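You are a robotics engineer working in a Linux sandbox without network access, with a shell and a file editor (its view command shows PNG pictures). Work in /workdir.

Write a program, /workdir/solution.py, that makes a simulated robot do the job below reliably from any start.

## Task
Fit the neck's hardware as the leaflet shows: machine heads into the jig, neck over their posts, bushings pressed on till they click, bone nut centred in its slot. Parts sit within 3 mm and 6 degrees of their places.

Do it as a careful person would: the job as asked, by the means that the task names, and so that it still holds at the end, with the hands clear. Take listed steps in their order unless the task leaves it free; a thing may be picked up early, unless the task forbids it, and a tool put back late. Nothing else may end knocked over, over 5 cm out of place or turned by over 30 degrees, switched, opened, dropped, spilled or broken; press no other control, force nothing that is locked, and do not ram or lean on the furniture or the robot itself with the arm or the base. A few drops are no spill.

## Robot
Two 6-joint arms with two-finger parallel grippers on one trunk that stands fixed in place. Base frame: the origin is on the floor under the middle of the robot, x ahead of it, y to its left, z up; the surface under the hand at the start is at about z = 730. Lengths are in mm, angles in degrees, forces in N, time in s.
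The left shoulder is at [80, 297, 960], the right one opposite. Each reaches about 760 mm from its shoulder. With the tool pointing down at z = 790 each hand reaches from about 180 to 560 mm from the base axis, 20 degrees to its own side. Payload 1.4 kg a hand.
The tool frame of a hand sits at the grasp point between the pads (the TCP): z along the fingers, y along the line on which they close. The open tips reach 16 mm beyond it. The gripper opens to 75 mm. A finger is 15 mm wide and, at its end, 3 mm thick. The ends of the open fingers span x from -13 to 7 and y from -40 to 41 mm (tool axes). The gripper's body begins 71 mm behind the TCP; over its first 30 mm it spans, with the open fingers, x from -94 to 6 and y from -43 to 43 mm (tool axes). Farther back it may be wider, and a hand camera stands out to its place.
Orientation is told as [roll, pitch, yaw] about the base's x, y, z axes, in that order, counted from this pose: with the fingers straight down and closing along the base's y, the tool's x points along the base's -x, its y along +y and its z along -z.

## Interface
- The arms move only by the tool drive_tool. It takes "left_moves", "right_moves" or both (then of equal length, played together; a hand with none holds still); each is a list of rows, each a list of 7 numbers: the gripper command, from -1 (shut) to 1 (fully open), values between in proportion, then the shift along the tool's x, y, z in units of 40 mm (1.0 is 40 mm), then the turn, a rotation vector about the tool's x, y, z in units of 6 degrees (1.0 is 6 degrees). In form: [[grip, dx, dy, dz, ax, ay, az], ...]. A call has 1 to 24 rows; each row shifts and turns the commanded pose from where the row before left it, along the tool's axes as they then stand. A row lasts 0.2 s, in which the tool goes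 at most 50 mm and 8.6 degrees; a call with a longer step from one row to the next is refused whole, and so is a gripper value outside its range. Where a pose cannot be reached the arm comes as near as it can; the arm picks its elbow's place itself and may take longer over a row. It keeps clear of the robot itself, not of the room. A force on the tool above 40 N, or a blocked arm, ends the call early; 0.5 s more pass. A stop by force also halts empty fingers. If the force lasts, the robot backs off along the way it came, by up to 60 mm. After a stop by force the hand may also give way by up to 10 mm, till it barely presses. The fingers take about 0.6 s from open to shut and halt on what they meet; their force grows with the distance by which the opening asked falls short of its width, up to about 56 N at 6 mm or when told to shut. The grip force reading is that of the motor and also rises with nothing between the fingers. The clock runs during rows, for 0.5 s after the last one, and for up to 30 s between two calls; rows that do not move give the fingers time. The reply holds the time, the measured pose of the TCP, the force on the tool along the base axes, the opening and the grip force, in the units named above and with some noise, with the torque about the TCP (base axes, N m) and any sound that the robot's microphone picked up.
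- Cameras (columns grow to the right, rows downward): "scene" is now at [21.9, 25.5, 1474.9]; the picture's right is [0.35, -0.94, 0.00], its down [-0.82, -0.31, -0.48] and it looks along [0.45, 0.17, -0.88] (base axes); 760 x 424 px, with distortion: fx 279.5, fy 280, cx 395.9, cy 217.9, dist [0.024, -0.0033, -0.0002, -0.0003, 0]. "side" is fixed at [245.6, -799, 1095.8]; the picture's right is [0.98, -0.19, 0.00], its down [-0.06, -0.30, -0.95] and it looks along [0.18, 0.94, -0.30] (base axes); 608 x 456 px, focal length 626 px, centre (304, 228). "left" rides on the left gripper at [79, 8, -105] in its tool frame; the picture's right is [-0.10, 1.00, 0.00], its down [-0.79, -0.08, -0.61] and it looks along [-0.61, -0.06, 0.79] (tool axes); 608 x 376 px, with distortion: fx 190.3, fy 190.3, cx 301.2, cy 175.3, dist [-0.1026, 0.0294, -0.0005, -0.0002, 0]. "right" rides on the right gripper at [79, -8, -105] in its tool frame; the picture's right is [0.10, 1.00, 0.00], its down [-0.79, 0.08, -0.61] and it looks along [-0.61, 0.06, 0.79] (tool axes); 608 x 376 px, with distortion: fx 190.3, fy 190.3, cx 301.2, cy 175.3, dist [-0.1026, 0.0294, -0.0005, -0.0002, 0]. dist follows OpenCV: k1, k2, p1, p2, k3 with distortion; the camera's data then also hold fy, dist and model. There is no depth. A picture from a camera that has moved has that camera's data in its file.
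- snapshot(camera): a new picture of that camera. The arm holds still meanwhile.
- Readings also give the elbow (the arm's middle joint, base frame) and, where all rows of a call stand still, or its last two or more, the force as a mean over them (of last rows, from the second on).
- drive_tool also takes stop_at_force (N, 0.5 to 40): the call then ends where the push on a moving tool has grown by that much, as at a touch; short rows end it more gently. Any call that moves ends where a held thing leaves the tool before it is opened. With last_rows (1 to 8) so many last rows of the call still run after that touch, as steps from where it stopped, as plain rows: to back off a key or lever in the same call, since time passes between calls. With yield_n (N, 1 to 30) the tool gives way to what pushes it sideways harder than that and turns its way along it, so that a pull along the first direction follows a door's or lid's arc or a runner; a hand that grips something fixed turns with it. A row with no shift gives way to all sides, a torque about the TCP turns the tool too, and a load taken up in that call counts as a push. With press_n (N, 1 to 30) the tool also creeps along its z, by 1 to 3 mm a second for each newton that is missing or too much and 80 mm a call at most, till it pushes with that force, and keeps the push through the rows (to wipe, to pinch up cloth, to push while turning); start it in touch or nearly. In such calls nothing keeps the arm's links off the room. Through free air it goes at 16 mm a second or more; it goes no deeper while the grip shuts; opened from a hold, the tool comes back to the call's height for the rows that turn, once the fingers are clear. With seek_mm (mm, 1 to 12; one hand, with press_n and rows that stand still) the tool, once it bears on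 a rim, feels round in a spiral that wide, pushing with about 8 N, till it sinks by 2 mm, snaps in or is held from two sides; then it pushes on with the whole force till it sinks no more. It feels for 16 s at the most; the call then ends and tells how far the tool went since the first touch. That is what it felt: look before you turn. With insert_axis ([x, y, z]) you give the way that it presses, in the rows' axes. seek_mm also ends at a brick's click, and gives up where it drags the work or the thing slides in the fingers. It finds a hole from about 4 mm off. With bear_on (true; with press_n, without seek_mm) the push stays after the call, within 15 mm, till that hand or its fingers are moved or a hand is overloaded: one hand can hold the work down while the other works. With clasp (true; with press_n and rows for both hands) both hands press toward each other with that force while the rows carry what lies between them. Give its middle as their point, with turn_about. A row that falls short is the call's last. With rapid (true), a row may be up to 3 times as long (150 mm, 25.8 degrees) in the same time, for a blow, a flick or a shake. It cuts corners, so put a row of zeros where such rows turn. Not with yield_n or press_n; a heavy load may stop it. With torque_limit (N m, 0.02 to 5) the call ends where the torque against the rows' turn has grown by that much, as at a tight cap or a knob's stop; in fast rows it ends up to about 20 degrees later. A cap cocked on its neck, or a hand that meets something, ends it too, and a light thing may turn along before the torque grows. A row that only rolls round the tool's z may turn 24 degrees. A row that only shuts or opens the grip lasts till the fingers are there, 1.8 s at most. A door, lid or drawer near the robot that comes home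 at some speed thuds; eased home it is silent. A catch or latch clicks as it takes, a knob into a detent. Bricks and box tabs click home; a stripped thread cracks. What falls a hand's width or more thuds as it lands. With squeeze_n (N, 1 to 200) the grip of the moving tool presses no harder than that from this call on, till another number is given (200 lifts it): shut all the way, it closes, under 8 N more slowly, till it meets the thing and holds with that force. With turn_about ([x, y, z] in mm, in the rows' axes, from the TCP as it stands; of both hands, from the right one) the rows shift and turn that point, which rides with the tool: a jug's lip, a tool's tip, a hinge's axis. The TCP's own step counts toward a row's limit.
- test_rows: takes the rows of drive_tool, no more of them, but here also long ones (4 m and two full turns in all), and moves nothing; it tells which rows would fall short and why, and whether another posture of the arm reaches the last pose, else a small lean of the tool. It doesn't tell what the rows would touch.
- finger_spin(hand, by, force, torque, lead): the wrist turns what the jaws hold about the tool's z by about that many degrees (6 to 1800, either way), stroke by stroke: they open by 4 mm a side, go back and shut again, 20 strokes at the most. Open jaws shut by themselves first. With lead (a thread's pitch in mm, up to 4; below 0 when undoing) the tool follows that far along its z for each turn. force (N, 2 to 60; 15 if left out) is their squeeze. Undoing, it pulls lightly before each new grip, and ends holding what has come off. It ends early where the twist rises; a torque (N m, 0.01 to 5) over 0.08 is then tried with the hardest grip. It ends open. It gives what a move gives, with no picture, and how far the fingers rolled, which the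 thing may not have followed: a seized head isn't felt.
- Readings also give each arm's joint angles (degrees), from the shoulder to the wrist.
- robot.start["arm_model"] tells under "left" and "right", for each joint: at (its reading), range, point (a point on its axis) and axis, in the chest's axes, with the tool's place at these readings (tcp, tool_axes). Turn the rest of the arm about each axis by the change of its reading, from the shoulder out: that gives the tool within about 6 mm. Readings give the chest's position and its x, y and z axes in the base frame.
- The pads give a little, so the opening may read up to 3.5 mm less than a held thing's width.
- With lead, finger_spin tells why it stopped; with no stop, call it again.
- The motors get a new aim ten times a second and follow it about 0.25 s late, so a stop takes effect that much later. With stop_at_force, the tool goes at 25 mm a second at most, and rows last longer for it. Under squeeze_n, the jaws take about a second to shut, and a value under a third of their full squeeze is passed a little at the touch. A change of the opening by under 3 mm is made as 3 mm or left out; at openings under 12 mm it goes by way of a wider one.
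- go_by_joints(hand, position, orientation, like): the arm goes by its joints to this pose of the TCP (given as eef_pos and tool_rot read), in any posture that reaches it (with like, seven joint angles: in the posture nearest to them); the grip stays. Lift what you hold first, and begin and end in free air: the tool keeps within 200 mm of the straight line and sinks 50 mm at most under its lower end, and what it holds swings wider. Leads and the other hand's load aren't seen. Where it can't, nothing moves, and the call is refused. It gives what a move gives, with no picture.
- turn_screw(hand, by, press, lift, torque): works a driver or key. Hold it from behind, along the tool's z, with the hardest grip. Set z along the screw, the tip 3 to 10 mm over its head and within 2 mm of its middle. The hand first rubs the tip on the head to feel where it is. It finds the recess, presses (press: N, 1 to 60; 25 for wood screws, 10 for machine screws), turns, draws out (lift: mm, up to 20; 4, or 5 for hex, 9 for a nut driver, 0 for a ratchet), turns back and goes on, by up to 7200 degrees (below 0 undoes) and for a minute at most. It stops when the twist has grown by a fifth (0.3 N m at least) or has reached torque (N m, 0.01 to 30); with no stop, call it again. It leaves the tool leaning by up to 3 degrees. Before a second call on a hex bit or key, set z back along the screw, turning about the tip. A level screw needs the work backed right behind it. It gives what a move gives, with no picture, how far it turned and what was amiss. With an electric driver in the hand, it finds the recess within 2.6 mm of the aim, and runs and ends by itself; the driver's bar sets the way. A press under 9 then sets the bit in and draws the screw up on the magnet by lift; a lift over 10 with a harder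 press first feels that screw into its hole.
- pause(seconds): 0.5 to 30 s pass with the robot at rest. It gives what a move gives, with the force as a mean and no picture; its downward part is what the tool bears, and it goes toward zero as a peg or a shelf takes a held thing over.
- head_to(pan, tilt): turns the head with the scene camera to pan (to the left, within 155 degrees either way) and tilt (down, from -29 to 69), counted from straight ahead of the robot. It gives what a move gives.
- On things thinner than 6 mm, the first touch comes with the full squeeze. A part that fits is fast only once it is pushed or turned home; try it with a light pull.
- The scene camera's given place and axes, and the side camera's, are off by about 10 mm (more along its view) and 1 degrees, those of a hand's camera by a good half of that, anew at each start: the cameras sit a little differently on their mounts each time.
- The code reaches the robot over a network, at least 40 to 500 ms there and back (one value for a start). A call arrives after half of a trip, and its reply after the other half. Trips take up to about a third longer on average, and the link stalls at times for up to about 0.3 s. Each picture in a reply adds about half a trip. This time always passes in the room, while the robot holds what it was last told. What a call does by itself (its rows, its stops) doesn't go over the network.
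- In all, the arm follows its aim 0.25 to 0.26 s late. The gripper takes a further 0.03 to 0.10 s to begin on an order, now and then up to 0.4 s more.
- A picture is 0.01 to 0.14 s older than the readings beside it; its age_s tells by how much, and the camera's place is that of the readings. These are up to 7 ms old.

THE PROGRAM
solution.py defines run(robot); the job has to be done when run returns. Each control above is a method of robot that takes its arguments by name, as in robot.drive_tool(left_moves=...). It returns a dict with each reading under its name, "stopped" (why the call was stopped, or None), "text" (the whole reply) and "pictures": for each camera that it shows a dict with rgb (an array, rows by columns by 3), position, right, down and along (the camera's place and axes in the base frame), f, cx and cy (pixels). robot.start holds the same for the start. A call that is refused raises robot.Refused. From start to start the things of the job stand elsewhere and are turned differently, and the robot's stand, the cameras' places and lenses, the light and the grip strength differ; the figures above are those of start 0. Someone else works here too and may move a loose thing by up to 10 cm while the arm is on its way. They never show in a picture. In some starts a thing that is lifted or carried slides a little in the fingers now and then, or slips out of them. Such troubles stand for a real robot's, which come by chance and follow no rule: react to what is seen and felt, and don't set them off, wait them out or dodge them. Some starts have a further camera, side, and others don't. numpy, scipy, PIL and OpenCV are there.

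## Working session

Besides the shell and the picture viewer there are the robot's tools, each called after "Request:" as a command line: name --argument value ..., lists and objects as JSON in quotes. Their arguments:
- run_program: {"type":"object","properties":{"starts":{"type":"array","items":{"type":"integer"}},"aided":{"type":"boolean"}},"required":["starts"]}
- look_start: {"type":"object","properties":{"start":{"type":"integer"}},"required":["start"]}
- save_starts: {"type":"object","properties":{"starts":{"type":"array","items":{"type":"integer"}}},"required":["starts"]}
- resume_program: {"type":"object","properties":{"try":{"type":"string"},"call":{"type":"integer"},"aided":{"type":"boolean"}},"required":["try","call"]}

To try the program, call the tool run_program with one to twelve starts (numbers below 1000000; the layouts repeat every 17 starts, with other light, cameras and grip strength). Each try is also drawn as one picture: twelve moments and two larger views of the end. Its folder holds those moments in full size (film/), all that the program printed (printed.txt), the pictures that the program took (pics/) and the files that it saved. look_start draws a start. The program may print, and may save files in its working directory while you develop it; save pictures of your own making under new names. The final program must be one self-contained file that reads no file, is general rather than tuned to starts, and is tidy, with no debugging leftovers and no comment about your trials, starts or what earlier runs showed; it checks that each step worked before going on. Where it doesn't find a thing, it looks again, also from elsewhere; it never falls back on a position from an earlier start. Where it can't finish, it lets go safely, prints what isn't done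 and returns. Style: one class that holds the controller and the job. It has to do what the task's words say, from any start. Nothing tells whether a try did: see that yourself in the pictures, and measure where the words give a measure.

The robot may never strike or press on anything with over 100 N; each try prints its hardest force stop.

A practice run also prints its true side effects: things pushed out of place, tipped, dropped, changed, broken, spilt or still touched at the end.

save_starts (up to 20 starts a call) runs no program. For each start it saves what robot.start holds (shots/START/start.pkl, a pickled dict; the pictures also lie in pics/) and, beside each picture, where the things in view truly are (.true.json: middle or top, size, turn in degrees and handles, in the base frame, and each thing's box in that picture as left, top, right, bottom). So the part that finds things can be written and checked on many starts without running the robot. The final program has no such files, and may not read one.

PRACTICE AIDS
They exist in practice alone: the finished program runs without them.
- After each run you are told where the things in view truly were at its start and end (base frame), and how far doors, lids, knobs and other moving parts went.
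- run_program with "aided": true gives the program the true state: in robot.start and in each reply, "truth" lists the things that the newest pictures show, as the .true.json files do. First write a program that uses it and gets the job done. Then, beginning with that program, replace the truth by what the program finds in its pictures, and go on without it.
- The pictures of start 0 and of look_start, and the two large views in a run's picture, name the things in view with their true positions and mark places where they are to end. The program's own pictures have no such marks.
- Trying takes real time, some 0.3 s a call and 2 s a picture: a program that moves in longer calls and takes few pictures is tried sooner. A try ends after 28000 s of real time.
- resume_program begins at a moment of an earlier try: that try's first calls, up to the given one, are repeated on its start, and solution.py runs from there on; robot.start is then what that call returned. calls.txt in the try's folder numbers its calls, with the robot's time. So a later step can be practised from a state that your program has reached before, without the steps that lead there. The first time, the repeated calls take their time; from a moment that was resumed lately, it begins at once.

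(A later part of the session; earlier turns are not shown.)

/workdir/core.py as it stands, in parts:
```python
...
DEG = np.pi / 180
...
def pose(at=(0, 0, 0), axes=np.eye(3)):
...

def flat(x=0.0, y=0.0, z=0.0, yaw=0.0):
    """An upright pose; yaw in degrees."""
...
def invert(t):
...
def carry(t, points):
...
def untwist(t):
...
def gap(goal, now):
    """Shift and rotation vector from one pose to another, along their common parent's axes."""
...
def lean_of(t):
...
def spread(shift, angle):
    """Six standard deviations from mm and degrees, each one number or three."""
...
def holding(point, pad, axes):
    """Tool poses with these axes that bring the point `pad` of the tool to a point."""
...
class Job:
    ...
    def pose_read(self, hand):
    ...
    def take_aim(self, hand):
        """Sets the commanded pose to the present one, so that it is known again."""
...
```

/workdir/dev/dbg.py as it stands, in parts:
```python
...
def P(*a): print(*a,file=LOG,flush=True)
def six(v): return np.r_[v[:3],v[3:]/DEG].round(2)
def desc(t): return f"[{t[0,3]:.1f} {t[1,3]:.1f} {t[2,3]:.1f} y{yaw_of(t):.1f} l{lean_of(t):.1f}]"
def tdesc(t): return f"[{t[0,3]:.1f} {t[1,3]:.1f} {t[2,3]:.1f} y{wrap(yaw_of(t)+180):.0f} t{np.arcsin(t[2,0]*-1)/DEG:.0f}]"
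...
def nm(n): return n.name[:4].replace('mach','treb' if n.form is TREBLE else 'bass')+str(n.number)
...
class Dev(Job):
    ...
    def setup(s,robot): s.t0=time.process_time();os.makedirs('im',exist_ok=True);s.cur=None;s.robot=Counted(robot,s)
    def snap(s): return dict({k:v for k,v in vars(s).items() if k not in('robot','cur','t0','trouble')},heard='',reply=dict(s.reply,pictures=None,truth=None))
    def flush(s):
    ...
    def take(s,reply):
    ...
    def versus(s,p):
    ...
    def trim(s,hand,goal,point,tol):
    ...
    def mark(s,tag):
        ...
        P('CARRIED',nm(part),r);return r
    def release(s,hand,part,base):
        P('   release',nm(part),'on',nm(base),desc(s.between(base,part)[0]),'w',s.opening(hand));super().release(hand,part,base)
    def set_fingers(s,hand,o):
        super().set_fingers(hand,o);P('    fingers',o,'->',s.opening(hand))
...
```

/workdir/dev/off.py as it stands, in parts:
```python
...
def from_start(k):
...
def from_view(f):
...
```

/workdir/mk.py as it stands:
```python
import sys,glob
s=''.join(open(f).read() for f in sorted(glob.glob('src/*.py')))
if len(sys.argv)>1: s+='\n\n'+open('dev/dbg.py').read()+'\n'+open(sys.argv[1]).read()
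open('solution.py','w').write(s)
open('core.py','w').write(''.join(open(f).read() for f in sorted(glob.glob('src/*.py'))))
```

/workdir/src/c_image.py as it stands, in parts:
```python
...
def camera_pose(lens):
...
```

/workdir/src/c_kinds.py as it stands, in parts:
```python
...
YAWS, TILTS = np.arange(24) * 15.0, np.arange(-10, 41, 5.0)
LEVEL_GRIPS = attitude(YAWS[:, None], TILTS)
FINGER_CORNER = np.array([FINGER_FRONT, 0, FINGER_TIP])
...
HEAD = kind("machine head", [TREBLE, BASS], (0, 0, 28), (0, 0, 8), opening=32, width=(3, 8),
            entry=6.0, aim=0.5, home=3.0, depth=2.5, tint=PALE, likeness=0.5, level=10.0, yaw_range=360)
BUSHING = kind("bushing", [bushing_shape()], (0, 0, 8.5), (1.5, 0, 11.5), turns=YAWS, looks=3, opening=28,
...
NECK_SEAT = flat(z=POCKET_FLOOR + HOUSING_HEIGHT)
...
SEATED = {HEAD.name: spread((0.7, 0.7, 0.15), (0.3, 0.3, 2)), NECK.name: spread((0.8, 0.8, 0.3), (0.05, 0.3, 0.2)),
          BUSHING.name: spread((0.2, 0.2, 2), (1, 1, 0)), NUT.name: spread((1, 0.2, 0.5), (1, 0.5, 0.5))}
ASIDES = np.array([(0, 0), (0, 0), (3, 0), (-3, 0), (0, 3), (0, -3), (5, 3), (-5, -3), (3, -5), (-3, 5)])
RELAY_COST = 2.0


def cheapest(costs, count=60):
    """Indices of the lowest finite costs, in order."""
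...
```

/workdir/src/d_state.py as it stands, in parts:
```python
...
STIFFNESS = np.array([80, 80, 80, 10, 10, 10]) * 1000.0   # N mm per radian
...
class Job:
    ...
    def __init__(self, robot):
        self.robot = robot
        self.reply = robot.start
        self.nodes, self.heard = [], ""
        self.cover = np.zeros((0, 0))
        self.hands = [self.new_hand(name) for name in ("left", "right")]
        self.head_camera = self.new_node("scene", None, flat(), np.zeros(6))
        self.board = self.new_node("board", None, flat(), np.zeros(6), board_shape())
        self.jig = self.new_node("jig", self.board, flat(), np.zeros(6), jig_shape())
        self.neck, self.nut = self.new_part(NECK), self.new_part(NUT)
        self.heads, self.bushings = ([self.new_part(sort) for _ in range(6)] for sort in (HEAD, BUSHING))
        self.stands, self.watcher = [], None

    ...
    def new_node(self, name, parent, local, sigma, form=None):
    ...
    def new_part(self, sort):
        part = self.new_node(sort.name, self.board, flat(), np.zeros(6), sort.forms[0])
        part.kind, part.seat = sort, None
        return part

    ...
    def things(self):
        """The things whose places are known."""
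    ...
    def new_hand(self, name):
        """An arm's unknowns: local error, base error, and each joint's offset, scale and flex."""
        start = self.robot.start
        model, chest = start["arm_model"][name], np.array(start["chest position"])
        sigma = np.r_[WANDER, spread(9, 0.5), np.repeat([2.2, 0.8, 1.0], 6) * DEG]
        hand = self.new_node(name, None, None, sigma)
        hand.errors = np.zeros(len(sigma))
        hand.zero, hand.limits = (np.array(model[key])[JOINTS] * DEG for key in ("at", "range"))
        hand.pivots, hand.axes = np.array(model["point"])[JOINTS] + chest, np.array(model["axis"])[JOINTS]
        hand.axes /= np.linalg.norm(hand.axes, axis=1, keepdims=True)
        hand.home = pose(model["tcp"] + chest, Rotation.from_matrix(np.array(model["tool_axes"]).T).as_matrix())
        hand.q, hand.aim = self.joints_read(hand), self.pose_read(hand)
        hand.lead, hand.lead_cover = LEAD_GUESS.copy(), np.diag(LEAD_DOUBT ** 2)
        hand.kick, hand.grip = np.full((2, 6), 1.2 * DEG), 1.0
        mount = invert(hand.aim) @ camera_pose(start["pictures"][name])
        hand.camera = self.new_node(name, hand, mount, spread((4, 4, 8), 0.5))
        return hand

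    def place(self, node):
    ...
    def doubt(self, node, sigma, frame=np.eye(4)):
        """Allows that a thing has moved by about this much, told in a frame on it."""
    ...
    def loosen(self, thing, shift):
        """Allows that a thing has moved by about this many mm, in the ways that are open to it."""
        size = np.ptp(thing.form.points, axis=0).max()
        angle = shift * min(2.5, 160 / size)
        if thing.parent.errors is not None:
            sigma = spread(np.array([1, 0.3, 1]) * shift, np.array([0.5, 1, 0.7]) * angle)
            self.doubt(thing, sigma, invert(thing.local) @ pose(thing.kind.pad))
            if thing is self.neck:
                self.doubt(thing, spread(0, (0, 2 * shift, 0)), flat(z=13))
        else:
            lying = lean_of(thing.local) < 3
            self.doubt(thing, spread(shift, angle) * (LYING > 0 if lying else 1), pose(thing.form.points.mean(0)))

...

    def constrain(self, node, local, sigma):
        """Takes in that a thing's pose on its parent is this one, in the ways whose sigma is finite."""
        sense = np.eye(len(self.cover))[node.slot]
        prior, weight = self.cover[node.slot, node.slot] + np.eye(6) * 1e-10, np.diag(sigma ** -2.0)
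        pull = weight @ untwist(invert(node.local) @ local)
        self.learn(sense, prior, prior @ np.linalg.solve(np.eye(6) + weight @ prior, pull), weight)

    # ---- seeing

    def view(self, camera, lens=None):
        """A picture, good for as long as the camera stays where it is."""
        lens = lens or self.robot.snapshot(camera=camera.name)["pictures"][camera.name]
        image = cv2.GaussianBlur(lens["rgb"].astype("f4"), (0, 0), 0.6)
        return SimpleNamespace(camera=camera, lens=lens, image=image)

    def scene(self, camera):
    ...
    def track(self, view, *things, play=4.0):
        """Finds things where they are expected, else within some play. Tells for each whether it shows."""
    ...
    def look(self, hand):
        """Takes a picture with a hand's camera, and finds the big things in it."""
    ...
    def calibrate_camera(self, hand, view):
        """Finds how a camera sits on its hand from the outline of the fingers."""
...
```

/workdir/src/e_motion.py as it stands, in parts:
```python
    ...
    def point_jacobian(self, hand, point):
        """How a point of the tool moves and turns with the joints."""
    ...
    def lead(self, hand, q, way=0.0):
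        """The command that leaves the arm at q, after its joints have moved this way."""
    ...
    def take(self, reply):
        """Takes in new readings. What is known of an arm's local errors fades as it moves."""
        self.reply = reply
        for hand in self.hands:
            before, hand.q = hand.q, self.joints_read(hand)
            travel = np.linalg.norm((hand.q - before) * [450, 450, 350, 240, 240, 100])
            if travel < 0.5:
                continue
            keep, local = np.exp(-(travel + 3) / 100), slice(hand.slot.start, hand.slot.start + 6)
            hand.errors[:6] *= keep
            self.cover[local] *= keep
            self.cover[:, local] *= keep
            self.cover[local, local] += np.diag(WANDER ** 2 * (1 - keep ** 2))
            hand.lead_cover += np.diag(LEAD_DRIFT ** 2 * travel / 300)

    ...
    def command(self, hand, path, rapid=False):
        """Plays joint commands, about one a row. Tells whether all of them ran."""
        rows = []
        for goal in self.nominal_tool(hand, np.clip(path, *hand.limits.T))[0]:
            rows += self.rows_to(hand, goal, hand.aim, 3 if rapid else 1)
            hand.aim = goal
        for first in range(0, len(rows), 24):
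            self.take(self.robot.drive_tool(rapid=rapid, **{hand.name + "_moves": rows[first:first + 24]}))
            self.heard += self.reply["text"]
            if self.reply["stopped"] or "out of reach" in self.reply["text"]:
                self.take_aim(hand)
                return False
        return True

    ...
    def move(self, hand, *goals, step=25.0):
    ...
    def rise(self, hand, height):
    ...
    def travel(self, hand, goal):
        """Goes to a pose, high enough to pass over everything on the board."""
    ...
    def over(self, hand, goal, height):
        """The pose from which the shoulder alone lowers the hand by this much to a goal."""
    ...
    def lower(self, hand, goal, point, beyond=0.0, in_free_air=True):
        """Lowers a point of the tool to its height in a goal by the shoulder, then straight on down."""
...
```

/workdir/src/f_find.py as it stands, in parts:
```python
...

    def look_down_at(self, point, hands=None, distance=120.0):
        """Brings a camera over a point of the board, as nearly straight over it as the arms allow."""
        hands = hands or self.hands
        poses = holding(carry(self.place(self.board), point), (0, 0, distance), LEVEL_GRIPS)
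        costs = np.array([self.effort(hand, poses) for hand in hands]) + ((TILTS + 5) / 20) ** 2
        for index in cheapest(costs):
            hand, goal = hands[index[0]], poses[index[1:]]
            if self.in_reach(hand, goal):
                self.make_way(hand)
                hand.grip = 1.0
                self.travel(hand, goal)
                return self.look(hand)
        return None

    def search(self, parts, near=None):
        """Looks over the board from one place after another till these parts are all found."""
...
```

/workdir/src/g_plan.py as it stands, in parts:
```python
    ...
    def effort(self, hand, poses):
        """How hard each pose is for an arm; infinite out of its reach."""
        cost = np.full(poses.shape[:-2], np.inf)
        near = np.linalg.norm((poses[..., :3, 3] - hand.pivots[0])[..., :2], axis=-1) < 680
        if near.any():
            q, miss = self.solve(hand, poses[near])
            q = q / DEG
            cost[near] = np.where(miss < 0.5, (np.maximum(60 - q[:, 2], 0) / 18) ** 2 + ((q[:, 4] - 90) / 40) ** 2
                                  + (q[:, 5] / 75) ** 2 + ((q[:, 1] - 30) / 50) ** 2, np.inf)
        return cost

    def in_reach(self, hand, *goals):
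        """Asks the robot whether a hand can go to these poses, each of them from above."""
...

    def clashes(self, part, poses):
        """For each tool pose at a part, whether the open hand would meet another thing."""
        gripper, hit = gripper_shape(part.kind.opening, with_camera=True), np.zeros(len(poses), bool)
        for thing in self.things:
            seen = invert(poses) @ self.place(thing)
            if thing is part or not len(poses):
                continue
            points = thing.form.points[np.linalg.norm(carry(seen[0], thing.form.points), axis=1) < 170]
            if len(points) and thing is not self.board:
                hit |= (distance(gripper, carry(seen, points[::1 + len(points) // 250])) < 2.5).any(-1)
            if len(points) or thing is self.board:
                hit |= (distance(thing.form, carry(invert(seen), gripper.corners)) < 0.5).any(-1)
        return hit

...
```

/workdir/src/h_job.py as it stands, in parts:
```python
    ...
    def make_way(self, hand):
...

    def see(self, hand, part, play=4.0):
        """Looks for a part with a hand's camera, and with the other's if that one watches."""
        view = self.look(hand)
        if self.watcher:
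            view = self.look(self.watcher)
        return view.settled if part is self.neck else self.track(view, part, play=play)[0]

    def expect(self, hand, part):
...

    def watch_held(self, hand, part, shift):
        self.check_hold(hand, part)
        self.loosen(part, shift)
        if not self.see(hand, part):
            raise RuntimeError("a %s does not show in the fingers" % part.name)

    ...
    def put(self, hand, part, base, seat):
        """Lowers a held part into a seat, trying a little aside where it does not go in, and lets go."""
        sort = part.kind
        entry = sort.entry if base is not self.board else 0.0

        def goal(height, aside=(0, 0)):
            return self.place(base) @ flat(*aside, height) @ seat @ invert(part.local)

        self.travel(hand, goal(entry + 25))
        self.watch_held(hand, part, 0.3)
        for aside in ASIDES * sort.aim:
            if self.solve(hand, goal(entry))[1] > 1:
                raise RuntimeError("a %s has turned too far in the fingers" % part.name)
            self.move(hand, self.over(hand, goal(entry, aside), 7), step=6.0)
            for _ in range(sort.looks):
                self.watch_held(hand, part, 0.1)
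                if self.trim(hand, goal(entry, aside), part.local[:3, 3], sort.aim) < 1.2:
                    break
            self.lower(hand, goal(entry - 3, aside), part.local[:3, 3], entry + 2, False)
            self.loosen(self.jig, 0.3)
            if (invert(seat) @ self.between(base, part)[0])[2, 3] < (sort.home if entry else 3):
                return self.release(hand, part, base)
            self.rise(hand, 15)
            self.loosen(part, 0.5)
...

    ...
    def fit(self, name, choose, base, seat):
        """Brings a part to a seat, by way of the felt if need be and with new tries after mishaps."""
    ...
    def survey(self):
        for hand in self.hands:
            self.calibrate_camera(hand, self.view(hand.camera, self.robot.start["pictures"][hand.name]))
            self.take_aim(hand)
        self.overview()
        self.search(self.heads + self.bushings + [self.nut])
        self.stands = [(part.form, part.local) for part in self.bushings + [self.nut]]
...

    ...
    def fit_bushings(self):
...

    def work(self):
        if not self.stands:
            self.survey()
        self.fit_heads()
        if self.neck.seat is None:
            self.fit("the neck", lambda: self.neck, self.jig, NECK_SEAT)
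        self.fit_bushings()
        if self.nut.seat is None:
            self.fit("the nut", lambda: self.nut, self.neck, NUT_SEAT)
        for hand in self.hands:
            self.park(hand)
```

```bash
cd /workdir && python - <<'E'
def rep(f,*pairs):
    s=open('src/'+f).read()
    for a,b in pairs:
        assert a in s,(f,a)
        s=s.replace(a,b)
    open('src/'+f,'w').write(s)
rep('d_state.py',('''        lens = lens or self.robot.snapshot(camera=camera.name)["pictures"][camera.name]
''','''        if lens is None:
            self.take(self.robot.snapshot(camera=camera.name))
            lens = self.reply["pictures"][camera.name]
'''),("lying = lean_of(thing.local) < 3","lying = thing.parent is self.board and lean_of(thing.local) < 1"))
s=open('src/d_state.py').read();a=s.index('    def constrain');b=s.index('    # ---- seeing');open('src/d_state.py','w').write(s[:a]+s[b:])
rep('e_motion.py',('''            self.heard += self.reply["text"]
''',''),('''        self.reply = reply
''','''        self.reply = reply
        self.clicks += any(line.startswith("heard") and ("snap" in line or "click" in line)
                           for line in reply["text"].splitlines())
'''),('''    def set_fingers''','''    def push(self, hand, point, force):
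        """Presses straight down with a point of the tool, so briefly that the arm does not count as blocked."""
        strain = -force * self.point_jacobian(hand, point)[2] / STIFFNESS
        rest = self.lead(hand, hand.q)
        strain += self.lead(hand, hand.q, np.sign(strain) * np.minimum(np.abs(strain) / DEG, 1)) - rest
        self.command(hand, rest + np.outer([0.2, 0.4, 0.6, 1, 1, 0.6, 0.3, 0, 0], strain), rapid=True)

    def set_fingers'''))
rep('d_state.py',('self.nodes, self.heard = [], ""','self.nodes, self.clicks = [], 0'),("part.kind, part.seat = sort, None","part.kind, part.seat, part.clicked = sort, None, False"))
rep('g_plan.py',("(np.maximum(60 - q[:, 2], 0) / 18) ** 2","(np.maximum(65 - q[:, 2], 0) / 13) ** 2"))
rep('c_kinds.py',("entry=6.0, aim=0.5, home=3.0","entry=6.0, aim=0.5, home=1.5"),("RELAY_COST = 2.0","RELAY_COST = 2.0\nPRESS_OPENING, PRESS_FORCES = 9.0, (25, 28, 31, 34, 34)"))
rep('f_find.py',('''    def look_down_at(self, point, hands=None, distance=120.0):
        """Brings a camera over a point of the board, as nearly straight over it as the arms allow."""
        hands = hands or self.hands
        poses = holding(carry(self.place(self.board), point), (0, 0, distance), LEVEL_GRIPS)
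        costs = np.array([self.effort(hand, poses) for hand in hands]) + ((TILTS + 5) / 20) ** 2
        for index in cheapest(costs):
            hand, goal = hands[index[0]], poses[index[1:]]
            if self.in_reach(hand, goal):
                self.make_way(hand)
                hand.grip = 1.0
                self.travel(hand, goal)
                return self.look(hand)
        return None
''','''    def look_down_at(self, point, hands=None, distance=120.0):
        """Brings a camera over a point of the board, as nearly straight over it as the arms allow."""
        poses = holding(carry(self.place(self.board), point), (0, 0, distance), LEVEL_GRIPS)
        hand, goal = self.easiest(hands or self.hands, poses, ((TILTS + 5) / 20) ** 2)
        if hand is None:
            return None
        self.make_way(hand)
        hand.grip = 1.0
        self.travel(hand, goal)
        return self.look(hand)
'''))
rep('g_plan.py',('''    def clashes(''','''    def easiest(self, hands, poses, awkward):
        """The hand and the one of these poses that go best together, or twice None."""
        for index in cheapest(np.array([self.effort(hand, poses) for hand in hands]) + awkward):
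            if self.in_reach(hands[index[0]], poses[index[1:]]):
                return hands[index[0]], poses[index[1:]]
        return None, None

    def clashes('''))
rep('h_job.py',('''        return view.settled if part is self.neck else self.track(view, part, play=play)[0]
''','''        if base is not None and base.name == HEAD.name:
            self.track(view, base, play=0.5)
        return view.settled if part is self.neck else self.track(view, part)[0]
'''),("def see(self, hand, part, play=4.0):","def see(self, hand, part, base=None):"),
("def watch_held(self, hand, part, shift):","def watch_held(self, hand, part, shift, base=None):"),
('''        self.loosen(part, shift)
        if not self.see(hand, part):''','''        self.loosen(part, shift)
        if not self.see(hand, part, base):'''),
("self.watch_held(hand, part, 0.3)","self.watch_held(hand, part, 0.3, base)"),("self.watch_held(hand, part, 0.1)","self.watch_held(hand, part, 0.1, base)"),
('''    def work(self):''','''    def press(self, bushing):
        """Presses a bushing's flange with the corners of both fingers, one on each side of the post."""
        def goal(axes):
            return holding(carry(self.place(bushing), (0, 0, 10)), FINGER_CORNER, axes)

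        hand, first = self.easiest(self.hands, goal(LEVEL_GRIPS), np.where(TILTS > 5, (TILTS - 12) / 12, np.inf) ** 2)
        if hand is None:
            raise RuntimeError("a bushing is out of reach")
        axes, clicks = first[:3, :3], self.clicks
        self.make_way(hand)
        hand.grip = PRESS_OPENING / 37.5 - 1
        self.travel(hand, flat(z=35) @ first)
        self.look(hand)
        for force in PRESS_FORCES:
            self.move(hand, self.over(hand, goal(axes), 16), step=12.0)
            self.look(hand)
            self.trim(hand, goal(axes), FINGER_CORNER, 0.6)
            self.lower(hand, goal(axes), FINGER_CORNER, 3.0, False)
            if gap(self.place(hand), goal(axes))[2] < 7.5:
                self.push(hand, FINGER_CORNER, force)
            self.rise(hand, 22)
            self.loosen(self.jig, 0.5)
            bushing.clicked = self.clicks > clicks
            if bushing.clicked:
                return
        raise RuntimeError("a bushing does not click")

    def work(self):'''),
('''            self.fit("the neck", lambda: self.neck, self.jig, NECK_SEAT)
        self.fit_bushings()
''','''            self.fit("the neck", lambda: self.neck, self.jig, NECK_SEAT)
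            for head in self.heads:
                self.doubt(head, SEATED[HEAD.name])
        self.fit_bushings()
        for bushing in self.bushings:
            if not bushing.clicked:
                self.press(bushing)
'''))
s=open('dev/dbg.py').read()
s=s.replace("heard='',","")
s=s.replace("    def release(","""    def search(s,parts,near=None):
        s.searches=getattr(s,'searches',0)+1
        if s.searches>globals().get('MAXSEARCH',3): raise KeyError('too many searches')
        super().search(parts,near)
    def press(s,b):
        s.mark('press');super().press(b);P('PRESSED',nm(b),s.versus(b))
    def push(s,hand,point,force):
        a=s.place(hand);super().push(hand,point,force);P('   push',force,(hand.q/DEG).round(),tdesc(a),'moved',six(gap(s.place(hand)@pose(point),a@pose(point))),'clicks',s.clicks)
    def release(""")
open('dev/dbg.py','w').write(s)
E
cat > dev/y2.py <<'E'
MAXSEARCH=2
def script(j):
    if not j.stands:
        j.survey()
        for p in j.things[1:]: P('FOUND',nm(p),desc(p.local),j.versus(p))
    j.work()
E
grep -h "heard" runs/01[45]_start0/log.txt | head -3 | cut -c1-200; python mk.py dev/y2.py; python -c "import solution"; rm -f log.txt
```

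```text
   !! None ['heard: snap']
```

Request:
run_program --starts '[5,9]' --aided true

```text
start 5: the program crashed; ended at 12 s after 5 calls; force stops 0; side effects: none; picture: runs/020_start5/film.png
truly, at the start (base frame, mm): maple guitar neck middle [326.0, 97.0, 765.0], turned -90.0 degrees; treble machine head middle [420.0, 27.0, 757.0], turned -86.0 degrees; treble machine head middle [420.0, -24.0, 757.0], turned -95.0 degrees; treble machine head middle [420.0, -79.0, 757.0], turned -88.0 degrees; bass machine head middle [420.0, -130.0, 757.0], turned -86.0 degrees; bass machine head middle [420.0, -185.0, 757.0], turned -95.0 degrees; bass machine head middle [416.0, -267.0, 757.0], turned 98.0 degrees; bone string nut middle [423.0, 220.0, 752.0], turned -90.0 degrees; brass bushing middle [402.0, 162.0, 752.0], turned 90.0 degrees; brass bushing middle [402.0, 122.0, 752.0], turned 90.0 degrees; brass bushing middle [402.0, 82.0, 752.0], turned 90.0 degrees; brass bushing middle [444.0, 162.0, 752.0], turned 90.0 degrees; brass bushing middle [444.0, 122.0, 752.0], turned 90.0 degrees; brass bushing middle [444.0, 82.0, 752.0], turned 90.0 degrees; green job board middle [444.0, 100.0, 741.0], turned -90.0 degrees; headstock jig middle [540.0, 106.0, 758.0], turned -90.0 degrees
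truly, at the end (base frame, mm): maple guitar neck middle [326.0, 97.0, 765.0], turned -90.0 degrees; treble machine head middle [420.0, 27.0, 757.0], turned -86.0 degrees; treble machine head middle [420.0, -24.0, 757.0], turned -95.0 degrees; treble machine head middle [420.0, -79.0, 757.0], turned -88.0 degrees; bass machine head middle [420.0, -130.0, 757.0], turned -86.0 degrees; bass machine head middle [420.0, -185.0, 757.0], turned -95.0 degrees; bass machine head middle [416.0, -267.0, 757.0], turned 98.0 degrees; bone string nut middle [423.0, 220.0, 752.0], turned -90.0 degrees; brass bushing middle [402.0, 162.0, 752.0], turned 90.0 degrees; brass bushing middle [402.0, 122.0, 752.0], turned 90.0 degrees; brass bushing middle [402.0, 82.0, 752.0], turned 90.0 degrees; brass bushing middle [444.0, 162.0, 752.0], turned 90.0 degrees; brass bushing middle [444.0, 122.0, 752.0], turned 90.0 degrees; brass bushing middle [444.0, 82.0, 752.0], turned 90.0 degrees; yellow power plug middle [543.0, -449.0, 736.0], turned 92.0 degrees; white power plug middle [582.0, -414.0, 736.0], turned 91.0 degrees
^^^^^^^^^^
  File "solution.py", line 671, in view
    self.take(self.robot.snapshot(camera=camera.name))
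    ~~~~~~~~~^^^^^^^^^^^^^^^^^^^^^^^^^^^^^^^^^^^^^^^^^
  File "solution.py", line 1518, in take
    super().take(reply)
    ~~~~~~~~~~~~^^^^^^^
  File "solution.py", line 866, in take
    before, hand.q = hand.q, self.joints_read(hand)
                             ~~~~~~~~~~~~~~~~^^^^^^
  File "solution.py", line 782, in joints_read
    q = np.array(self.reply[hand.name + "_joint angles"])[JOINTS] * DEG
                 ~~~~~~~~~~^^^^^^^^^^^^^^^^^^^^^^^^^^^^^
KeyError: 'left_joint angles'

Traceback (most recent call last):
  File "solution.py", line 1572, in run
    j.flush();j.mark('end');P('cpu',time.process_time()-j.t0,j.spent)
              ~~~~~~^^^^^^^
  File "solution.py", line 1545, in mark
    P(f'MARK {tag} call={s.calls} t={s.reply["time_s"]}');save(dict(state=s.snap()),f'im/c{s.calls}.pkl')
                                     ~~~~~~~^^^^^^^^^^
KeyError: 'time_s'

start 9: the program crashed; ended at 10 s after 5 calls; force stops 0; side effects: none; picture: runs/020_start9/film.png
truly, at the start (base frame, mm): maple guitar neck middle [276.0, 97.0, 765.0], turned -90.0 degrees; treble machine head middle [370.0, 27.0, 757.0], turned -86.0 degrees; treble machine head middle [370.0, -24.0, 757.0], turned -95.0 degrees; treble machine head middle [370.0, -79.0, 757.0], turned -88.0 degrees; bass machine head middle [375.0, -135.0, 757.0], turned 138.0 degrees; bass machine head middle [280.0, -285.0, 753.0], turned 172.0 degrees; bass machine head middle [357.0, -235.0, 757.0], turned -74.0 degrees; bone string nut middle [373.0, 220.0, 752.0], turned -90.0 degrees; brass bushing middle [352.0, 162.0, 752.0], turned 90.0 degrees; brass bushing middle [352.0, 122.0, 752.0], turned 90.0 degrees; brass bushing middle [352.0, 82.0, 752.0], turned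 90.0 degrees; brass bushing middle [394.0, 162.0, 752.0], turned 90.0 degrees; brass bushing middle [394.0, 122.0, 752.0], turned 90.0 degrees; brass bushing middle [394.0, 82.0, 752.0], turned 90.0 degrees; green job board middle [394.0, 100.0, 741.0], turned -90.0 degrees; headstock jig middle [490.0, 106.0, 758.0], turned -90.0 degrees
truly, at the end (base frame, mm): maple guitar neck middle [276.0, 97.0, 765.0], turned -90.0 degrees; treble machine head middle [370.0, 27.0, 757.0], turned -86.0 degrees; treble machine head middle [370.0, -24.0, 757.0], turned -95.0 degrees; treble machine head middle [370.0, -79.0, 757.0], turned -88.0 degrees; bass machine head middle [375.0, -135.0, 757.0], turned 138.0 degrees; bass machine head middle [280.0, -285.0, 753.0], turned 172.0 degrees; bass machine head middle [357.0, -235.0, 757.0], turned -74.0 degrees; bone string nut middle [373.0, 220.0, 752.0], turned -90.0 degrees; brass bushing middle [352.0, 162.0, 752.0], turned 90.0 degrees; brass bushing middle [352.0, 122.0, 752.0], turned 90.0 degrees; brass bushing middle [352.0, 82.0, 752.0], turned 90.0 degrees; brass bushing middle [394.0, 162.0, 752.0], turned 90.0 degrees; brass bushing middle [394.0, 122.0, 752.0], turned 90.0 degrees; brass bushing middle [394.0, 82.0, 752.0], turned 90.0 degrees; yellow power plug middle [493.0, -449.0, 736.0], turned 92.0 degrees; white power plug middle [532.0, -414.0, 736.0], turned 91.0 degrees
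^^^^^^^^^^
  File "solution.py", line 671, in view
    self.take(self.robot.snapshot(camera=camera.name))
    ~~~~~~~~~^^^^^^^^^^^^^^^^^^^^^^^^^^^^^^^^^^^^^^^^^
  File "solution.py", line 1518, in take
    super().take(reply)
    ~~~~~~~~~~~~^^^^^^^
  File "solution.py", line 866, in take
    before, hand.q = hand.q, self.joints_read(hand)
                             ~~~~~~~~~~~~~~~~^^^^^^
  File "solution.py", line 782, in joints_read
    q = np.array(self.reply[hand.name + "_joint angles"])[JOINTS] * DEG
                 ~~~~~~~~~~^^^^^^^^^^^^^^^^^^^^^^^^^^^^^
KeyError: 'left_joint angles'

Traceback (most recent call last):
  File "solution.py", line 1572, in run
    j.flush();j.mark('end');P('cpu',time.process_time()-j.t0,j.spent)
              ~~~~~~^^^^^^^
  File "solution.py", line 1545, in mark
    P(f'MARK {tag} call={s.calls} t={s.reply["time_s"]}');save(dict(state=s.snap()),f'im/c{s.calls}.pkl')
                                     ~~~~~~~^^^^^^^^^^
KeyError: 'time_s'
```

```bash
cd /workdir && cat > t.py <<'E'
exec(open('/workdir/dev/off.py').read())
A=[];b=[];Q=[]
for n in range(7,120):
    j,v=from_view(f'019_start5/im/{n:03d}.pkl');h=v.camera.parent
    if h.name!='right' or n==41: continue
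    c=camera_pose(v.lens);t=j.pose_read(h)
    A.append(np.c_[c[:3,:3],np.eye(3)]);b.append(t[:3,3]-c[:3,3]);Q.append(six(untwist(invert(t)@c)))
    if n==7: print(v.lens['position'],v.lens['right'])
A=np.vstack(A);b=np.concatenate(b);x=np.linalg.lstsq(A,b)[0];r=(b-A@x).reshape(-1,3);print(x,r.std(0),np.abs(r).max(0),np.std(Q,0));print(r[:36].T)
E
python t.py
```

```text
[ 347.9 -134.5  907.7] [-0.59  0.81 -0.02]
[ -0.32  -1.49 131.9    0.38  -0.65   0.46] [0.2  0.21 0.15] [1.04 0.95 0.73] [0.33 0.36 0.17 0.04 0.04 0.03]
[[-0.13  0.29  0.1  -0.08 -0.13  0.21 -0.11 -0.16  0.16  0.11 -0.07 -0.01 -0.17  0.11 -0.13 -0.12 -0.14  0.16 -0.15 -0.05 -0.02 -0.18 -0.08  0.24 -0.03 -0.08 -0.05 -0.17 -0.1  -0.05 -0.02 -0.02  0.09  0.12  0.06 -0.38]
 [-0.08  0.02 -0.1  -0.14  0.11 -0.17  0.    0.04 -0.07  0.13 -0.19 -0.21 -0.12 -0.23 -0.08 -0.11  0.27  0.02 -0.08 -0.04 -0.09  0.07 -0.02 -0.13 -0.09 -0.04 -0.21  0.19  0.26  0.19  0.08 -0.07 -0.27 -0.04  0.08 -0.12]
 [-0.2   0.    0.27 -0.18  0.03  0.16  0.14 -0.08 -0.1  -0.09 -0.01 -0.04 -0.06 -0.12  0.   -0.02 -0.09 -0.16 -0.1  -0.04 -0.03 -0.31 -0.23  0.29 -0.01 -0.05 -0.02 -0.04  0.02 -0.08 -0.11  0.15 -0.23  0.06  0.06  0.14]]
```

```bash
cd /workdir && cat > t.py <<'E'
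exec(open('/workdir/dev/off.py').read())
M=[]
for k in range(17):
    j=from_start(k);M.append([np.r_[six(untwist(h.camera.local)),h.home[:3,3]-j.pose_read(h)[:3,3]] for h in j.hands])
M=np.array(M);print(M.mean(0),M.std(0),M[:5,1],sep='\n')
E
python t.py
```

```text
[[  79.03    7.66 -105.58  -28.44  -31.35   91.75    0.06   -0.01    0.06]
 [  79.19   -7.87 -104.74  -30.56  -27.7    81.07   -0.01   -0.04    0.04]]
[[1.01 1.5  0.19 0.06 0.06 0.07 0.1  0.18 0.13]
 [0.74 0.55 0.16 0.06 0.05 0.05 0.13 0.16 0.15]]
[[  80.17   -7.45 -104.57  -30.46  -27.69   81.05    0.      0.      0.  ]
 [  78.73   -8.44 -104.71  -30.63  -27.74   81.06   -0.1    -0.2     0.1 ]
 [  80.08   -8.13 -105.1   -30.57  -27.67   81.05   -0.1     0.      0.2 ]
 [  78.05   -7.86 -104.87  -30.63  -27.67   81.07    0.3     0.1     0.  ]
 [  79.52   -8.68 -104.89  -30.58  -27.69   81.12    0.     -0.4     0.2 ]]
```

```bash
cd /workdir && cat > rep.py <<'E'
def rep(f,*pairs):
    f=f if '/' in f else 'src/'+f
    s=open('/workdir/'+f).read()
    for a,b in pairs:
        assert a in s,(f,a)
        s=s.replace(a,b)
    open('/workdir/'+f,'w').write(s)
def cut(f,a,b,new):
    f=f if '/' in f else 'src/'+f
    s=open('/workdir/'+f).read();i=s.index(a);k=s.index(b,i) if b else len(s)
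    open('/workdir/'+f,'w').write(s[:i]+new+s[k:])
E
python - <<'E'
from rep import *
rep('d_state.py',('''        if lens is None:
            self.take(self.robot.snapshot(camera=camera.name))
            lens = self.reply["pictures"][camera.name]
''','''        lens = lens or self.robot.snapshot(camera=camera.name)["pictures"][camera.name]
        hand = camera.parent
        if hand is not None:
            if np.linalg.norm(carry(self.pose_read(hand), hand.eye) - lens["position"]) > 0.55:
                self.take(self.robot.pause(seconds=0.5))   # the arm has crept on since it was read
            hand.eye = carry(invert(self.pose_read(hand)), lens["position"])
'''),('''        hand.camera = self.new_node(name, hand, mount, spread((4, 4, 8), 0.5))
''','''        hand.eye, hand.camera = mount[:3, 3], self.new_node(name, hand, mount, spread((4, 4, 8), 0.5))
'''))
rep('h_job.py',('''        for hand in self.hands:
            self.calibrate_camera(hand, self.view(hand.camera, self.robot.start["pictures"][hand.name]))
            self.take_aim(hand)
''','''        for hand in self.hands:
            self.calibrate_camera(hand, self.view(hand.camera, self.robot.start["pictures"][hand.name]))
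        for hand in self.hands:
            self.take_aim(hand)
'''))
E
python mk.py dev/y2.py
```

```text
(no output)
```

Request:
run_program --starts '[5,9]' --aided true

```text
start 5: the program ran to its end; ended at 552 s after 262 calls; force stops 0; side effects: none; picture: runs/021_start5/film.png
truly, at the start (base frame, mm): maple guitar neck middle [326.0, 97.0, 765.0], turned -90.0 degrees; treble machine head middle [420.0, 27.0, 757.0], turned -86.0 degrees; treble machine head middle [420.0, -24.0, 757.0], turned -95.0 degrees; treble machine head middle [420.0, -79.0, 757.0], turned -88.0 degrees; bass machine head middle [420.0, -130.0, 757.0], turned -86.0 degrees; bass machine head middle [420.0, -185.0, 757.0], turned -95.0 degrees; bass machine head middle [416.0, -267.0, 757.0], turned 98.0 degrees; bone string nut middle [423.0, 220.0, 752.0], turned -90.0 degrees; brass bushing middle [402.0, 162.0, 752.0], turned 90.0 degrees; brass bushing middle [402.0, 122.0, 752.0], turned 90.0 degrees; brass bushing middle [402.0, 82.0, 752.0], turned 90.0 degrees; brass bushing middle [444.0, 162.0, 752.0], turned 90.0 degrees; brass bushing middle [444.0, 122.0, 752.0], turned 90.0 degrees; brass bushing middle [444.0, 82.0, 752.0], turned 90.0 degrees; green job board middle [444.0, 100.0, 741.0], turned -90.0 degrees; headstock jig middle [540.0, 106.0, 758.0], turned -90.0 degrees
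truly, at the end (base frame, mm): maple guitar neck middle [524.0, 110.0, 782.0], turned -81.0 degrees; treble machine head middle [503.0, -143.0, 772.0], turned -91.0 degrees; treble machine head middle [502.0, -181.0, 772.0], turned -91.0 degrees; treble machine head middle [504.0, -107.0, 772.0], turned -91.0 degrees; bass machine head middle [577.0, -108.0, 772.0], turned -91.0 degrees; bass machine head middle [576.0, -145.0, 772.0], turned -92.0 degrees; bass machine head middle [576.0, -182.0, 772.0], turned -92.0 degrees; bone string nut middle [423.0, 220.0, 752.0], turned -90.0 degrees; brass bushing middle [402.0, 162.0, 752.0], turned 90.0 degrees; brass bushing middle [402.0, 122.0, 752.0], turned 90.0 degrees; brass bushing middle [402.0, 82.0, 752.0], turned 90.0 degrees; brass bushing middle [444.0, 162.0, 752.0], turned 90.0 degrees; brass bushing middle [444.0, 122.0, 752.0], turned 90.0 degrees; brass bushing middle [444.0, 82.0, 752.0], turned 90.0 degrees; yellow power plug middle [543.0, -449.0, 736.0], turned 92.0 degrees; white power plug middle [582.0, -414.0, 736.0], turned 91.0 degrees
Traceback (most recent call last):
  File "solution.py", line 1574, in run
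    try: script(j)
         ~~~~~~^^^
  File "solution.py", line 1583, in script
    j.work()
    ~~~~~~^^
  File "solution.py", line 1455, in work
    self.fit("the neck", lambda: self.neck, self.jig, NECK_SEAT)
    ~~~~~~~~^^^^^^^^^^^^^^^^^^^^^^^^^^^^^^^^^^^^^^^^^^^^^^^^^^^^
  File "solution.py", line 1392, in fit
    raise RuntimeError("%s is not in place (%s)" % (name, self.trouble))
RuntimeError: the neck is not in place (a neck is not in the fingers as it should be)

start 9: the program ran to its end; ended at 326 s after 176 calls; force stops 0; side effects: none; picture: runs/021_start9/film.png
truly, at the start (base frame, mm): maple guitar neck middle [276.0, 97.0, 765.0], turned -90.0 degrees; treble machine head middle [370.0, 27.0, 757.0], turned -86.0 degrees; treble machine head middle [370.0, -24.0, 757.0], turned -95.0 degrees; treble machine head middle [370.0, -79.0, 757.0], turned -88.0 degrees; bass machine head middle [375.0, -135.0, 757.0], turned 138.0 degrees; bass machine head middle [280.0, -285.0, 753.0], turned 172.0 degrees; bass machine head middle [357.0, -235.0, 757.0], turned -74.0 degrees; bone string nut middle [373.0, 220.0, 752.0], turned -90.0 degrees; brass bushing middle [352.0, 162.0, 752.0], turned 90.0 degrees; brass bushing middle [352.0, 122.0, 752.0], turned 90.0 degrees; brass bushing middle [352.0, 82.0, 752.0], turned 90.0 degrees; brass bushing middle [394.0, 162.0, 752.0], turned 90.0 degrees; brass bushing middle [394.0, 122.0, 752.0], turned 90.0 degrees; brass bushing middle [394.0, 82.0, 752.0], turned 90.0 degrees; green job board middle [394.0, 100.0, 741.0], turned -90.0 degrees; headstock jig middle [490.0, 106.0, 758.0], turned -90.0 degrees
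truly, at the end (base frame, mm): maple guitar neck middle [276.0, 97.0, 765.0], turned -90.0 degrees; treble machine head middle [453.0, -145.0, 772.0], turned -90.0 degrees; treble machine head middle [453.0, -183.0, 772.0], turned -90.0 degrees; treble machine head middle [453.0, -108.0, 772.0], turned -90.0 degrees; bass machine head middle [527.0, -182.0, 772.0], turned -90.0 degrees; bass machine head middle [527.0, -145.0, 772.0], turned -88.0 degrees; bass machine head middle [527.0, -108.0, 772.0], turned -91.0 degrees; bone string nut middle [373.0, 220.0, 752.0], turned -90.0 degrees; brass bushing middle [352.0, 162.0, 752.0], turned 90.0 degrees; brass bushing middle [352.0, 122.0, 752.0], turned 90.0 degrees; brass bushing middle [352.0, 82.0, 752.0], turned 90.0 degrees; brass bushing middle [394.0, 162.0, 752.0], turned 90.0 degrees; brass bushing middle [394.0, 122.0, 752.0], turned 90.0 degrees; brass bushing middle [394.0, 82.0, 752.0], turned 90.0 degrees; white power plug middle [532.0, -414.0, 736.0], turned 91.0 degrees; red patch plug middle [614.0, -402.0, 737.0], turned 96.0 degrees
Traceback (most recent call last):
  File "solution.py", line 1574, in run
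    try: script(j)
         ~~~~~~^^^
  File "solution.py", line 1583, in script
    j.work()
    ~~~~~~^^
  File "solution.py", line 1455, in work
    self.fit("the neck", lambda: self.neck, self.jig, NECK_SEAT)
    ~~~~~~~~^^^^^^^^^^^^^^^^^^^^^^^^^^^^^^^^^^^^^^^^^^^^^^^^^^^^
  File "solution.py", line 1392, in fit
    raise RuntimeError("%s is not in place (%s)" % (name, self.trouble))
RuntimeError: the neck is not in place (no way to carry a neck)
```

```bash
cd /workdir; for s in 5 9; do grep -E "MARK|PLAN|TROUBLE|CARRIED|release|cpu [0-9]+\.[0-9]{3}" runs/021_start$s/log.txt | cut -c1-150; done
```

```text
MARK carry call=20 t=50.0
PLAN treb11 [430.5 -68.9 738.8 y-177.0 l0.0] right from [428.8 -70.1 774.5 y33 t15] to jig6 [511.6 -100.0 789.6 y30 t15] cpu 0.4
   release treb11 on jig6 [-21.0 36.5 15.0 y-180.0 l0.5] w 4.6
CARRIED treb11 True
MARK carry call=48 t=107.8
PLAN treb14 [428.4 37.3 739.0 y-176.1 l0.0] right from [426.7 36.1 774.7 y34 t15] to jig6 [511.2 -136.3 789.6 y30 t15] cpu 0.5
   release treb14 on jig6 [-21.8 0.5 15.1 y-179.8 l0.4] w 4.6
CARRIED treb14 True
MARK carry call=71 t=156.9
PLAN treb13 [429.1 -15.7 739.0 y175.3 l0.0] right from [427.2 -16.6 774.8 y25 t15] to jig6 [511.9 -173.4 789.6 y30 t15] cpu 0.6
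   release treb13 on jig6 [-21.6 -36.2 14.5 y-180.0 l0.4] w 4.6
CARRIED treb13 True
MARK carry call=93 t=202.5
PLAN bass12 [398.3 -121.8 739.0 y4.3 l0.0] right from [396.0 -123.3 774.5 y34 t20] to jig6 [553.1 -99.3 789.3 y30 t20] cpu 0.6
   release bass12 on jig6 [21.1 37.6 15.3 y0.1 l0.5] w 4.6
CARRIED bass12 True
MARK carry call=120 t=256.8
PLAN bass9 [399.1 -174.3 739.0 y-4.5 l0.0] right from [396.5 -174.8 774.5 y11 t20] to jig6 [553.2 -135.4 789.3 y15 t20] cpu 0.3
   release bass9 on jig6 [21.0 0.6 15.1 y-0.1 l0.6] w 4.6
CARRIED bass9 True
MARK carry call=145 t=308.6
PLAN bass10 [427.4 -259.1 738.8 y-171.9 l0.3] right from [427.8 -256.2 774.3 y-97 t20] to jig6 [555.0 -174.1 789.3 y76 t20] cpu 1.5
   release bass10 on jig6 [21.0 -36.6 13.9 y-0.2 l0.4] w 4.4
CARRIED bass10 True
MARK carry call=173 t=372.0
PLAN neck7 [319.8 -136.2 753.0 y0.6 l0.0] left from [317.0 110.1 770.9 y-91 t8] to jig6 [531.7 112.1 782.9 y-91 t8] cpu 0.3
TROUBLE a neck has turned too far in the fingers
   release neck7 on boar5 [94.7 -229.8 86.6 y5.8 l6.3] w 46.8
MARK carry call=202 t=441.1
PLAN neck7 [532.0 -120.7 825.5 y6.3 l6.3] left from [504.5 124.2 816.7 y-84 t6] to jig6 [535.0 112.1 782.9 y-91 t-0] cpu 0.2
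TROUBLE a neck is not in the fingers as it should be
MARK carry call=211 t=460.4
PLAN neck7 [529.7 -121.1 824.4 y6.2 l6.1] left from [502.6 123.9 816.2 y-84 t6] to jig6 [535.0 112.1 782.8 y-91 t-0] cpu 0.2
TROUBLE a neck is not in the fingers as it should be
MARK carry call=218 t=472.7
PLAN neck7 [533.6 -121.4 906.8 y6.4 l7.9] left from [506.4 123.3 892.7 y-84 t7] to jig6 [535.0 112.2 782.8 y-91 t-0] cpu 0.2
TROUBLE a neck is not in the fingers as it should be
MARK carry call=225 t=485.1
PLAN neck7 [534.1 -121.0 989.5 y6.5 l10.0] left from [507.2 123.3 969.4 y-84 t9] to jig6 [534.8 112.2 782.7 y-91 t-0] cpu 0.2
TROUBLE a neck is not in the fingers as it should be
MARK carry call=235 t=502.3
PLAN neck7 [539.4 -120.2 1084.4 y9.9 l21.5] left from [507.3 122.1 1051.1 y-84 t12] to jig6 [534.8 112.2 782.7 y-91 t-0] cpu 0.2
TROUBLE a neck is not in the fingers as it should be
MARK carry call=243 t=516.5
PLAN neck7 [541.8 -115.4 1160.0 y14.5 l31.9] left from [502.8 124.4 1117.4 y-83 t14] to jig6 [534.7 112.2 782.7 y-91 t-0] cpu 0.2
TROUBLE a neck is not in the fingers as it should be
MARK carry call=252 t=532.8
PLAN neck7 [530.3 -104.6 1264.7 y22.0 l45.5] left from [490.2 131.1 1203.9 y-83 t17] to jig6 [534.7 112.3 782.8 y-91 t-0] cpu 0.2
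TROUBLE a neck is not in the fingers as it should be
MARK end call=262 t=551.6
cpu 49.954517971 {'go_by_joints': array([2.  , 0.95]), 'drive_tool': array([164.  , 237.51]), 'snapshot': array([61.  , 49.64]), 'test_rows': array([1
MARK carry call=25 t=52.7
PLAN treb10 [377.5 -59.1 740.5 y-175.9 l0.0] right from [375.9 -60.3 776.2 y34 t15] to jig6 [458.7 -91.3 791.1 y31 t15] cpu 0.4
   release treb10 on jig6 [-21.3 37.0 15.4 y-179.9 l0.7] w 4.5
CARRIED treb10 True
MARK carry call=44 t=87.1
PLAN treb13 [378.5 43.5 740.3 y-175.8 l0.0] right from [376.8 42.4 776.0 y34 t15] to jig6 [458.5 -130.6 790.9 y30 t15] cpu 0.4
   release treb13 on jig6 [-21.7 0.0 15.2 y180.0 l0.2] w 4.5
CARRIED treb13 True
MARK carry call=65 t=123.5
PLAN treb12 [375.4 -8.0 741.0 y175.0 l0.0] right from [373.5 -8.9 776.7 y25 t15] to jig6 [457.3 -166.4 791.5 y30 t15] cpu 0.4
   release treb12 on jig6 [-20.4 -37.4 15.4 y-179.7 l0.5] w 4.5
CARRIED treb12 True
MARK carry call=84 t=157.7
PLAN bass9 [331.3 -222.5 740.9 y15.8 l0.0] right from [329.5 -223.6 776.6 y31 t15] to jig6 [499.2 -92.1 791.5 y15 t15] cpu 0.5
   release bass9 on jig6 [20.7 37.7 14.7 y0.3 l0.1] w 4.5
CARRIED bass9 True
MARK carry call=104 t=194.4
PLAN bass14 [276.3 -249.0 740.4 y-100.1 l16.7] right from [273.8 -257.5 775.1 y-57 t2] to jig6 [500.2 -130.2 791.4 y45 t15] cpu 0.5
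TROUBLE a machine head does not show in the fingers
   release bass14 on boar5 [-108.2 -364.6 21.6 y-99.5 l13.0] w 4.5
MARK carry call=121 t=226.3
PLAN bass14 [283.1 -255.7 738.7 y-106.2 l18.5] right from [281.5 -265.3 773.1 y-62 t-1] to jig6 [500.4 -130.0 791.4 y45 t15] cpu 0.3
   release bass14 on jig6 [22.2 1.3 13.2 y0.5 l0.5] w 4.5
CARRIED bass14 True
MARK carry call=150 t=278.8
PLAN bass11 [377.4 -110.8 740.8 y-132.3 l0.0] right from [377.0 -109.5 776.7 y-72 t10] to jig6 [501.3 -166.9 791.5 y60 t10] cpu 0.4
   release bass11 on jig6 [20.8 -36.4 14.7 y0.1 l0.2] w 4.5
CARRIED bass11 True
MARK carry call=176 t=325.8
TROUBLE no way to carry a neck
MARK carry call=176 t=325.8
TROUBLE no way to carry a neck
MARK carry call=176 t=325.8
TROUBLE no way to carry a neck
MARK carry call=176 t=325.8
TROUBLE no way to carry a neck
MARK carry call=176 t=325.8
TROUBLE no way to carry a neck
MARK carry call=176 t=325.8
TROUBLE no way to carry a neck
MARK carry call=176 t=325.8
TROUBLE no way to carry a neck
MARK carry call=176 t=325.8
TROUBLE no way to carry a neck
MARK end call=176 t=325.8
cpu 42.963768094 {'go_by_joints': array([2.  , 0.78]), 'drive_tool': array([101.  , 154.54]), 'snapshot': array([46. , 31.2]), 'test_rows': array([13.
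```

```bash
cd /workdir && sed -n '/MARK carry call=173/,/MARK carry call=202/p' runs/021_start5/log.txt | cut -c1-170
```

```text
MARK carry call=173 t=372.0
PLAN neck7 [319.8 -136.2 753.0 y0.6 l0.0] left from [317.0 110.1 770.9 y-91 t8] to jig6 [531.7 112.1 782.9 y-91 t8] cpu 0.3
    moved 17 short [ 0.22  0.4   0.19 -0.54 -0.06  0.27] [ 1.6  0.9 -3. ] F [0.0, 0.8, -0.3]
    moved 16 short [ 0.14  0.12 -0.25  0.34 -0.13  0.3 ] [-1.  -0.9  0.1] F [-0.1, 0.0, -0.6]
VIEW 43 left t=390.8 call=180 cpu=37 [318.0 111.0 825.8 y-91 t8]
    match boar5 jig6 neck7 [1.   1.   0.68] [422. 512. 299.] surp 1.4 [ 0.7  -1.29  0.2  -0.54 -0.15  0.16]
    moved 6 short [ 0.05 -0.29  0.33 -0.15 -0.11  0.06] [-1.1  0.1  0.4] F [1.2, -0.7, -0.1]
VIEW 44 left t=394.1 call=182 cpu=37 [325.8 102.8 788.7 y-91 t10]
    match boar5 jig6 neck7 [0.99 1.   0.73] [409. 559. 265.] surp 0.8 [-0.02 -0.13 -0.18 -0.09  0.1   0.05]
    trim 1.2 -> [-0.36 -0.65] yaw 0.11 3 kicks [1.2 1.5 1.2 1.6 1.2 1.2]
    moved 10 short [-0.22  0.27 -0.01 -0.01  0.   -0.1 ] [ 0.2  1.6 -1.4] F [0.4, 0.2, -0.2]
   in hand neck7 [ 1.14 -0.39  1.34]
    fingers 0 -> 46.6
    moved 5 short [ 0.04 -0.04 -0.15  0.58 -0.04  0.1 ] [-1.2  0.5  0.5] F [0.2, -0.5, -6.2]
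VIEW 45 left t=408.1 call=189 cpu=38 [318.6 108.6 792.0 y-91 t8]
    match boar5 jig6 neck7 [1.   1.   0.86] [403. 646. 229.] surp 1.5 [ 0.01 -0.46  0.98 -0.08 -0.19 -0.08]
      neck [-213.4 -0.6 33.6 y0.0 l0.4] err [ 0.6 -0.4  0.4] true mapl [326.0, 97.0, 784.0] y-90.0 l0
    moved 17 short [-0.37  0.54  1.74  8.09 -5.43 15.96] [-31.6 -40.5  -8.7] F [3.4, 7.8, -2.1]
    moved 13 short [ 0.07 -0.33 -0.04  0.   -0.03 -0.01] [0.2 0.7 2.6] F [0.3, 0.1, -0.3]
VIEW 46 right t=423.9 call=195 cpu=38 [489.2 -181.7 924.1 y15 t10]
    match boar5 jig6 neck7 [1.   0.96 0.01] [ 432. 1184.  188.] surp 1.5 [-0.06  0.67  0.01 -0.07 -0.19  0.13]
    match boar5 jig6 neck7 [1.   0.96 0.01] [ 432. 1184.  168.] surp 1.6 [-0.06  0.67  0.01 -0.07 -0.2   0.13]
      neck [78.1 612.7 179.6 y94.2 l1.9] err [-15.4   3.7  -1.9] true mapl [382.0, 456.0, 933.0] y0.0 l16
    moved 20 short [ 0.14 -0.11 -2.56 -3.08  0.43 -5.14] [ 27.3 -10.8  14.4] F [-4.8, 0.9, -4.9]
VIEW 47 left t=434.0 call=199 cpu=39 [505.2 121.9 821.1 y-85 t6]
    match boar5 jig6 neck7 [0.98 0.04 0.04] [457. 173. 332.] surp 1.6 [ 1.26 -0.96  0.61 -0.07 -0.42 -0.37]
    match boar5 jig6 neck7 [0.98 0.98 0.34] [439. 172. 314.] surp 3.0 [ 1.44 -0.04  0.47 -0.02 -0.34 -0.41]
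      neck [-4.7 17.3 64.3 y7.3 l9.2] err [-3.   2.8  3.1] true mapl [514.0, 109.0, 812.0] y-84.0 l6
VIEW 48 right t=434.0 call=200 cpu=40 [489.1 -182.3 923.8 y15 t10]
    match boar5 jig6 neck7 [0.91 0.74 0.18] [233. 568. 583.] surp 2.9 [ 0.    0.05  0.13 -0.01  0.08 -0.02]
    match boar5 jig6 neck7 [1.   0.73 0.74] [199. 604. 648.] surp 4.9 [-0.02  0.03  0.01 -0.01  0.03 -0.01]
      neck [-1.3 13.1 86.7 y6.9 l6.3] err [ 0.5  0.1 -0.1] true mapl [514.0, 109.0, 812.0] y-84.0 l7
TROUBLE a neck has turned too far in the fingers
   release neck7 on boar5 [94.7 -229.8 86.6 y5.8 l6.3] w 46.8
    fingers 75 -> 75.0
    moved 6 short [ 0.04  0.07 -1.9   1.36  0.08 -0.1 ] [ 2.9 -1.4  7.9] F [1.5, 0.4, 0.4]
MARK carry call=202 t=441.1
```

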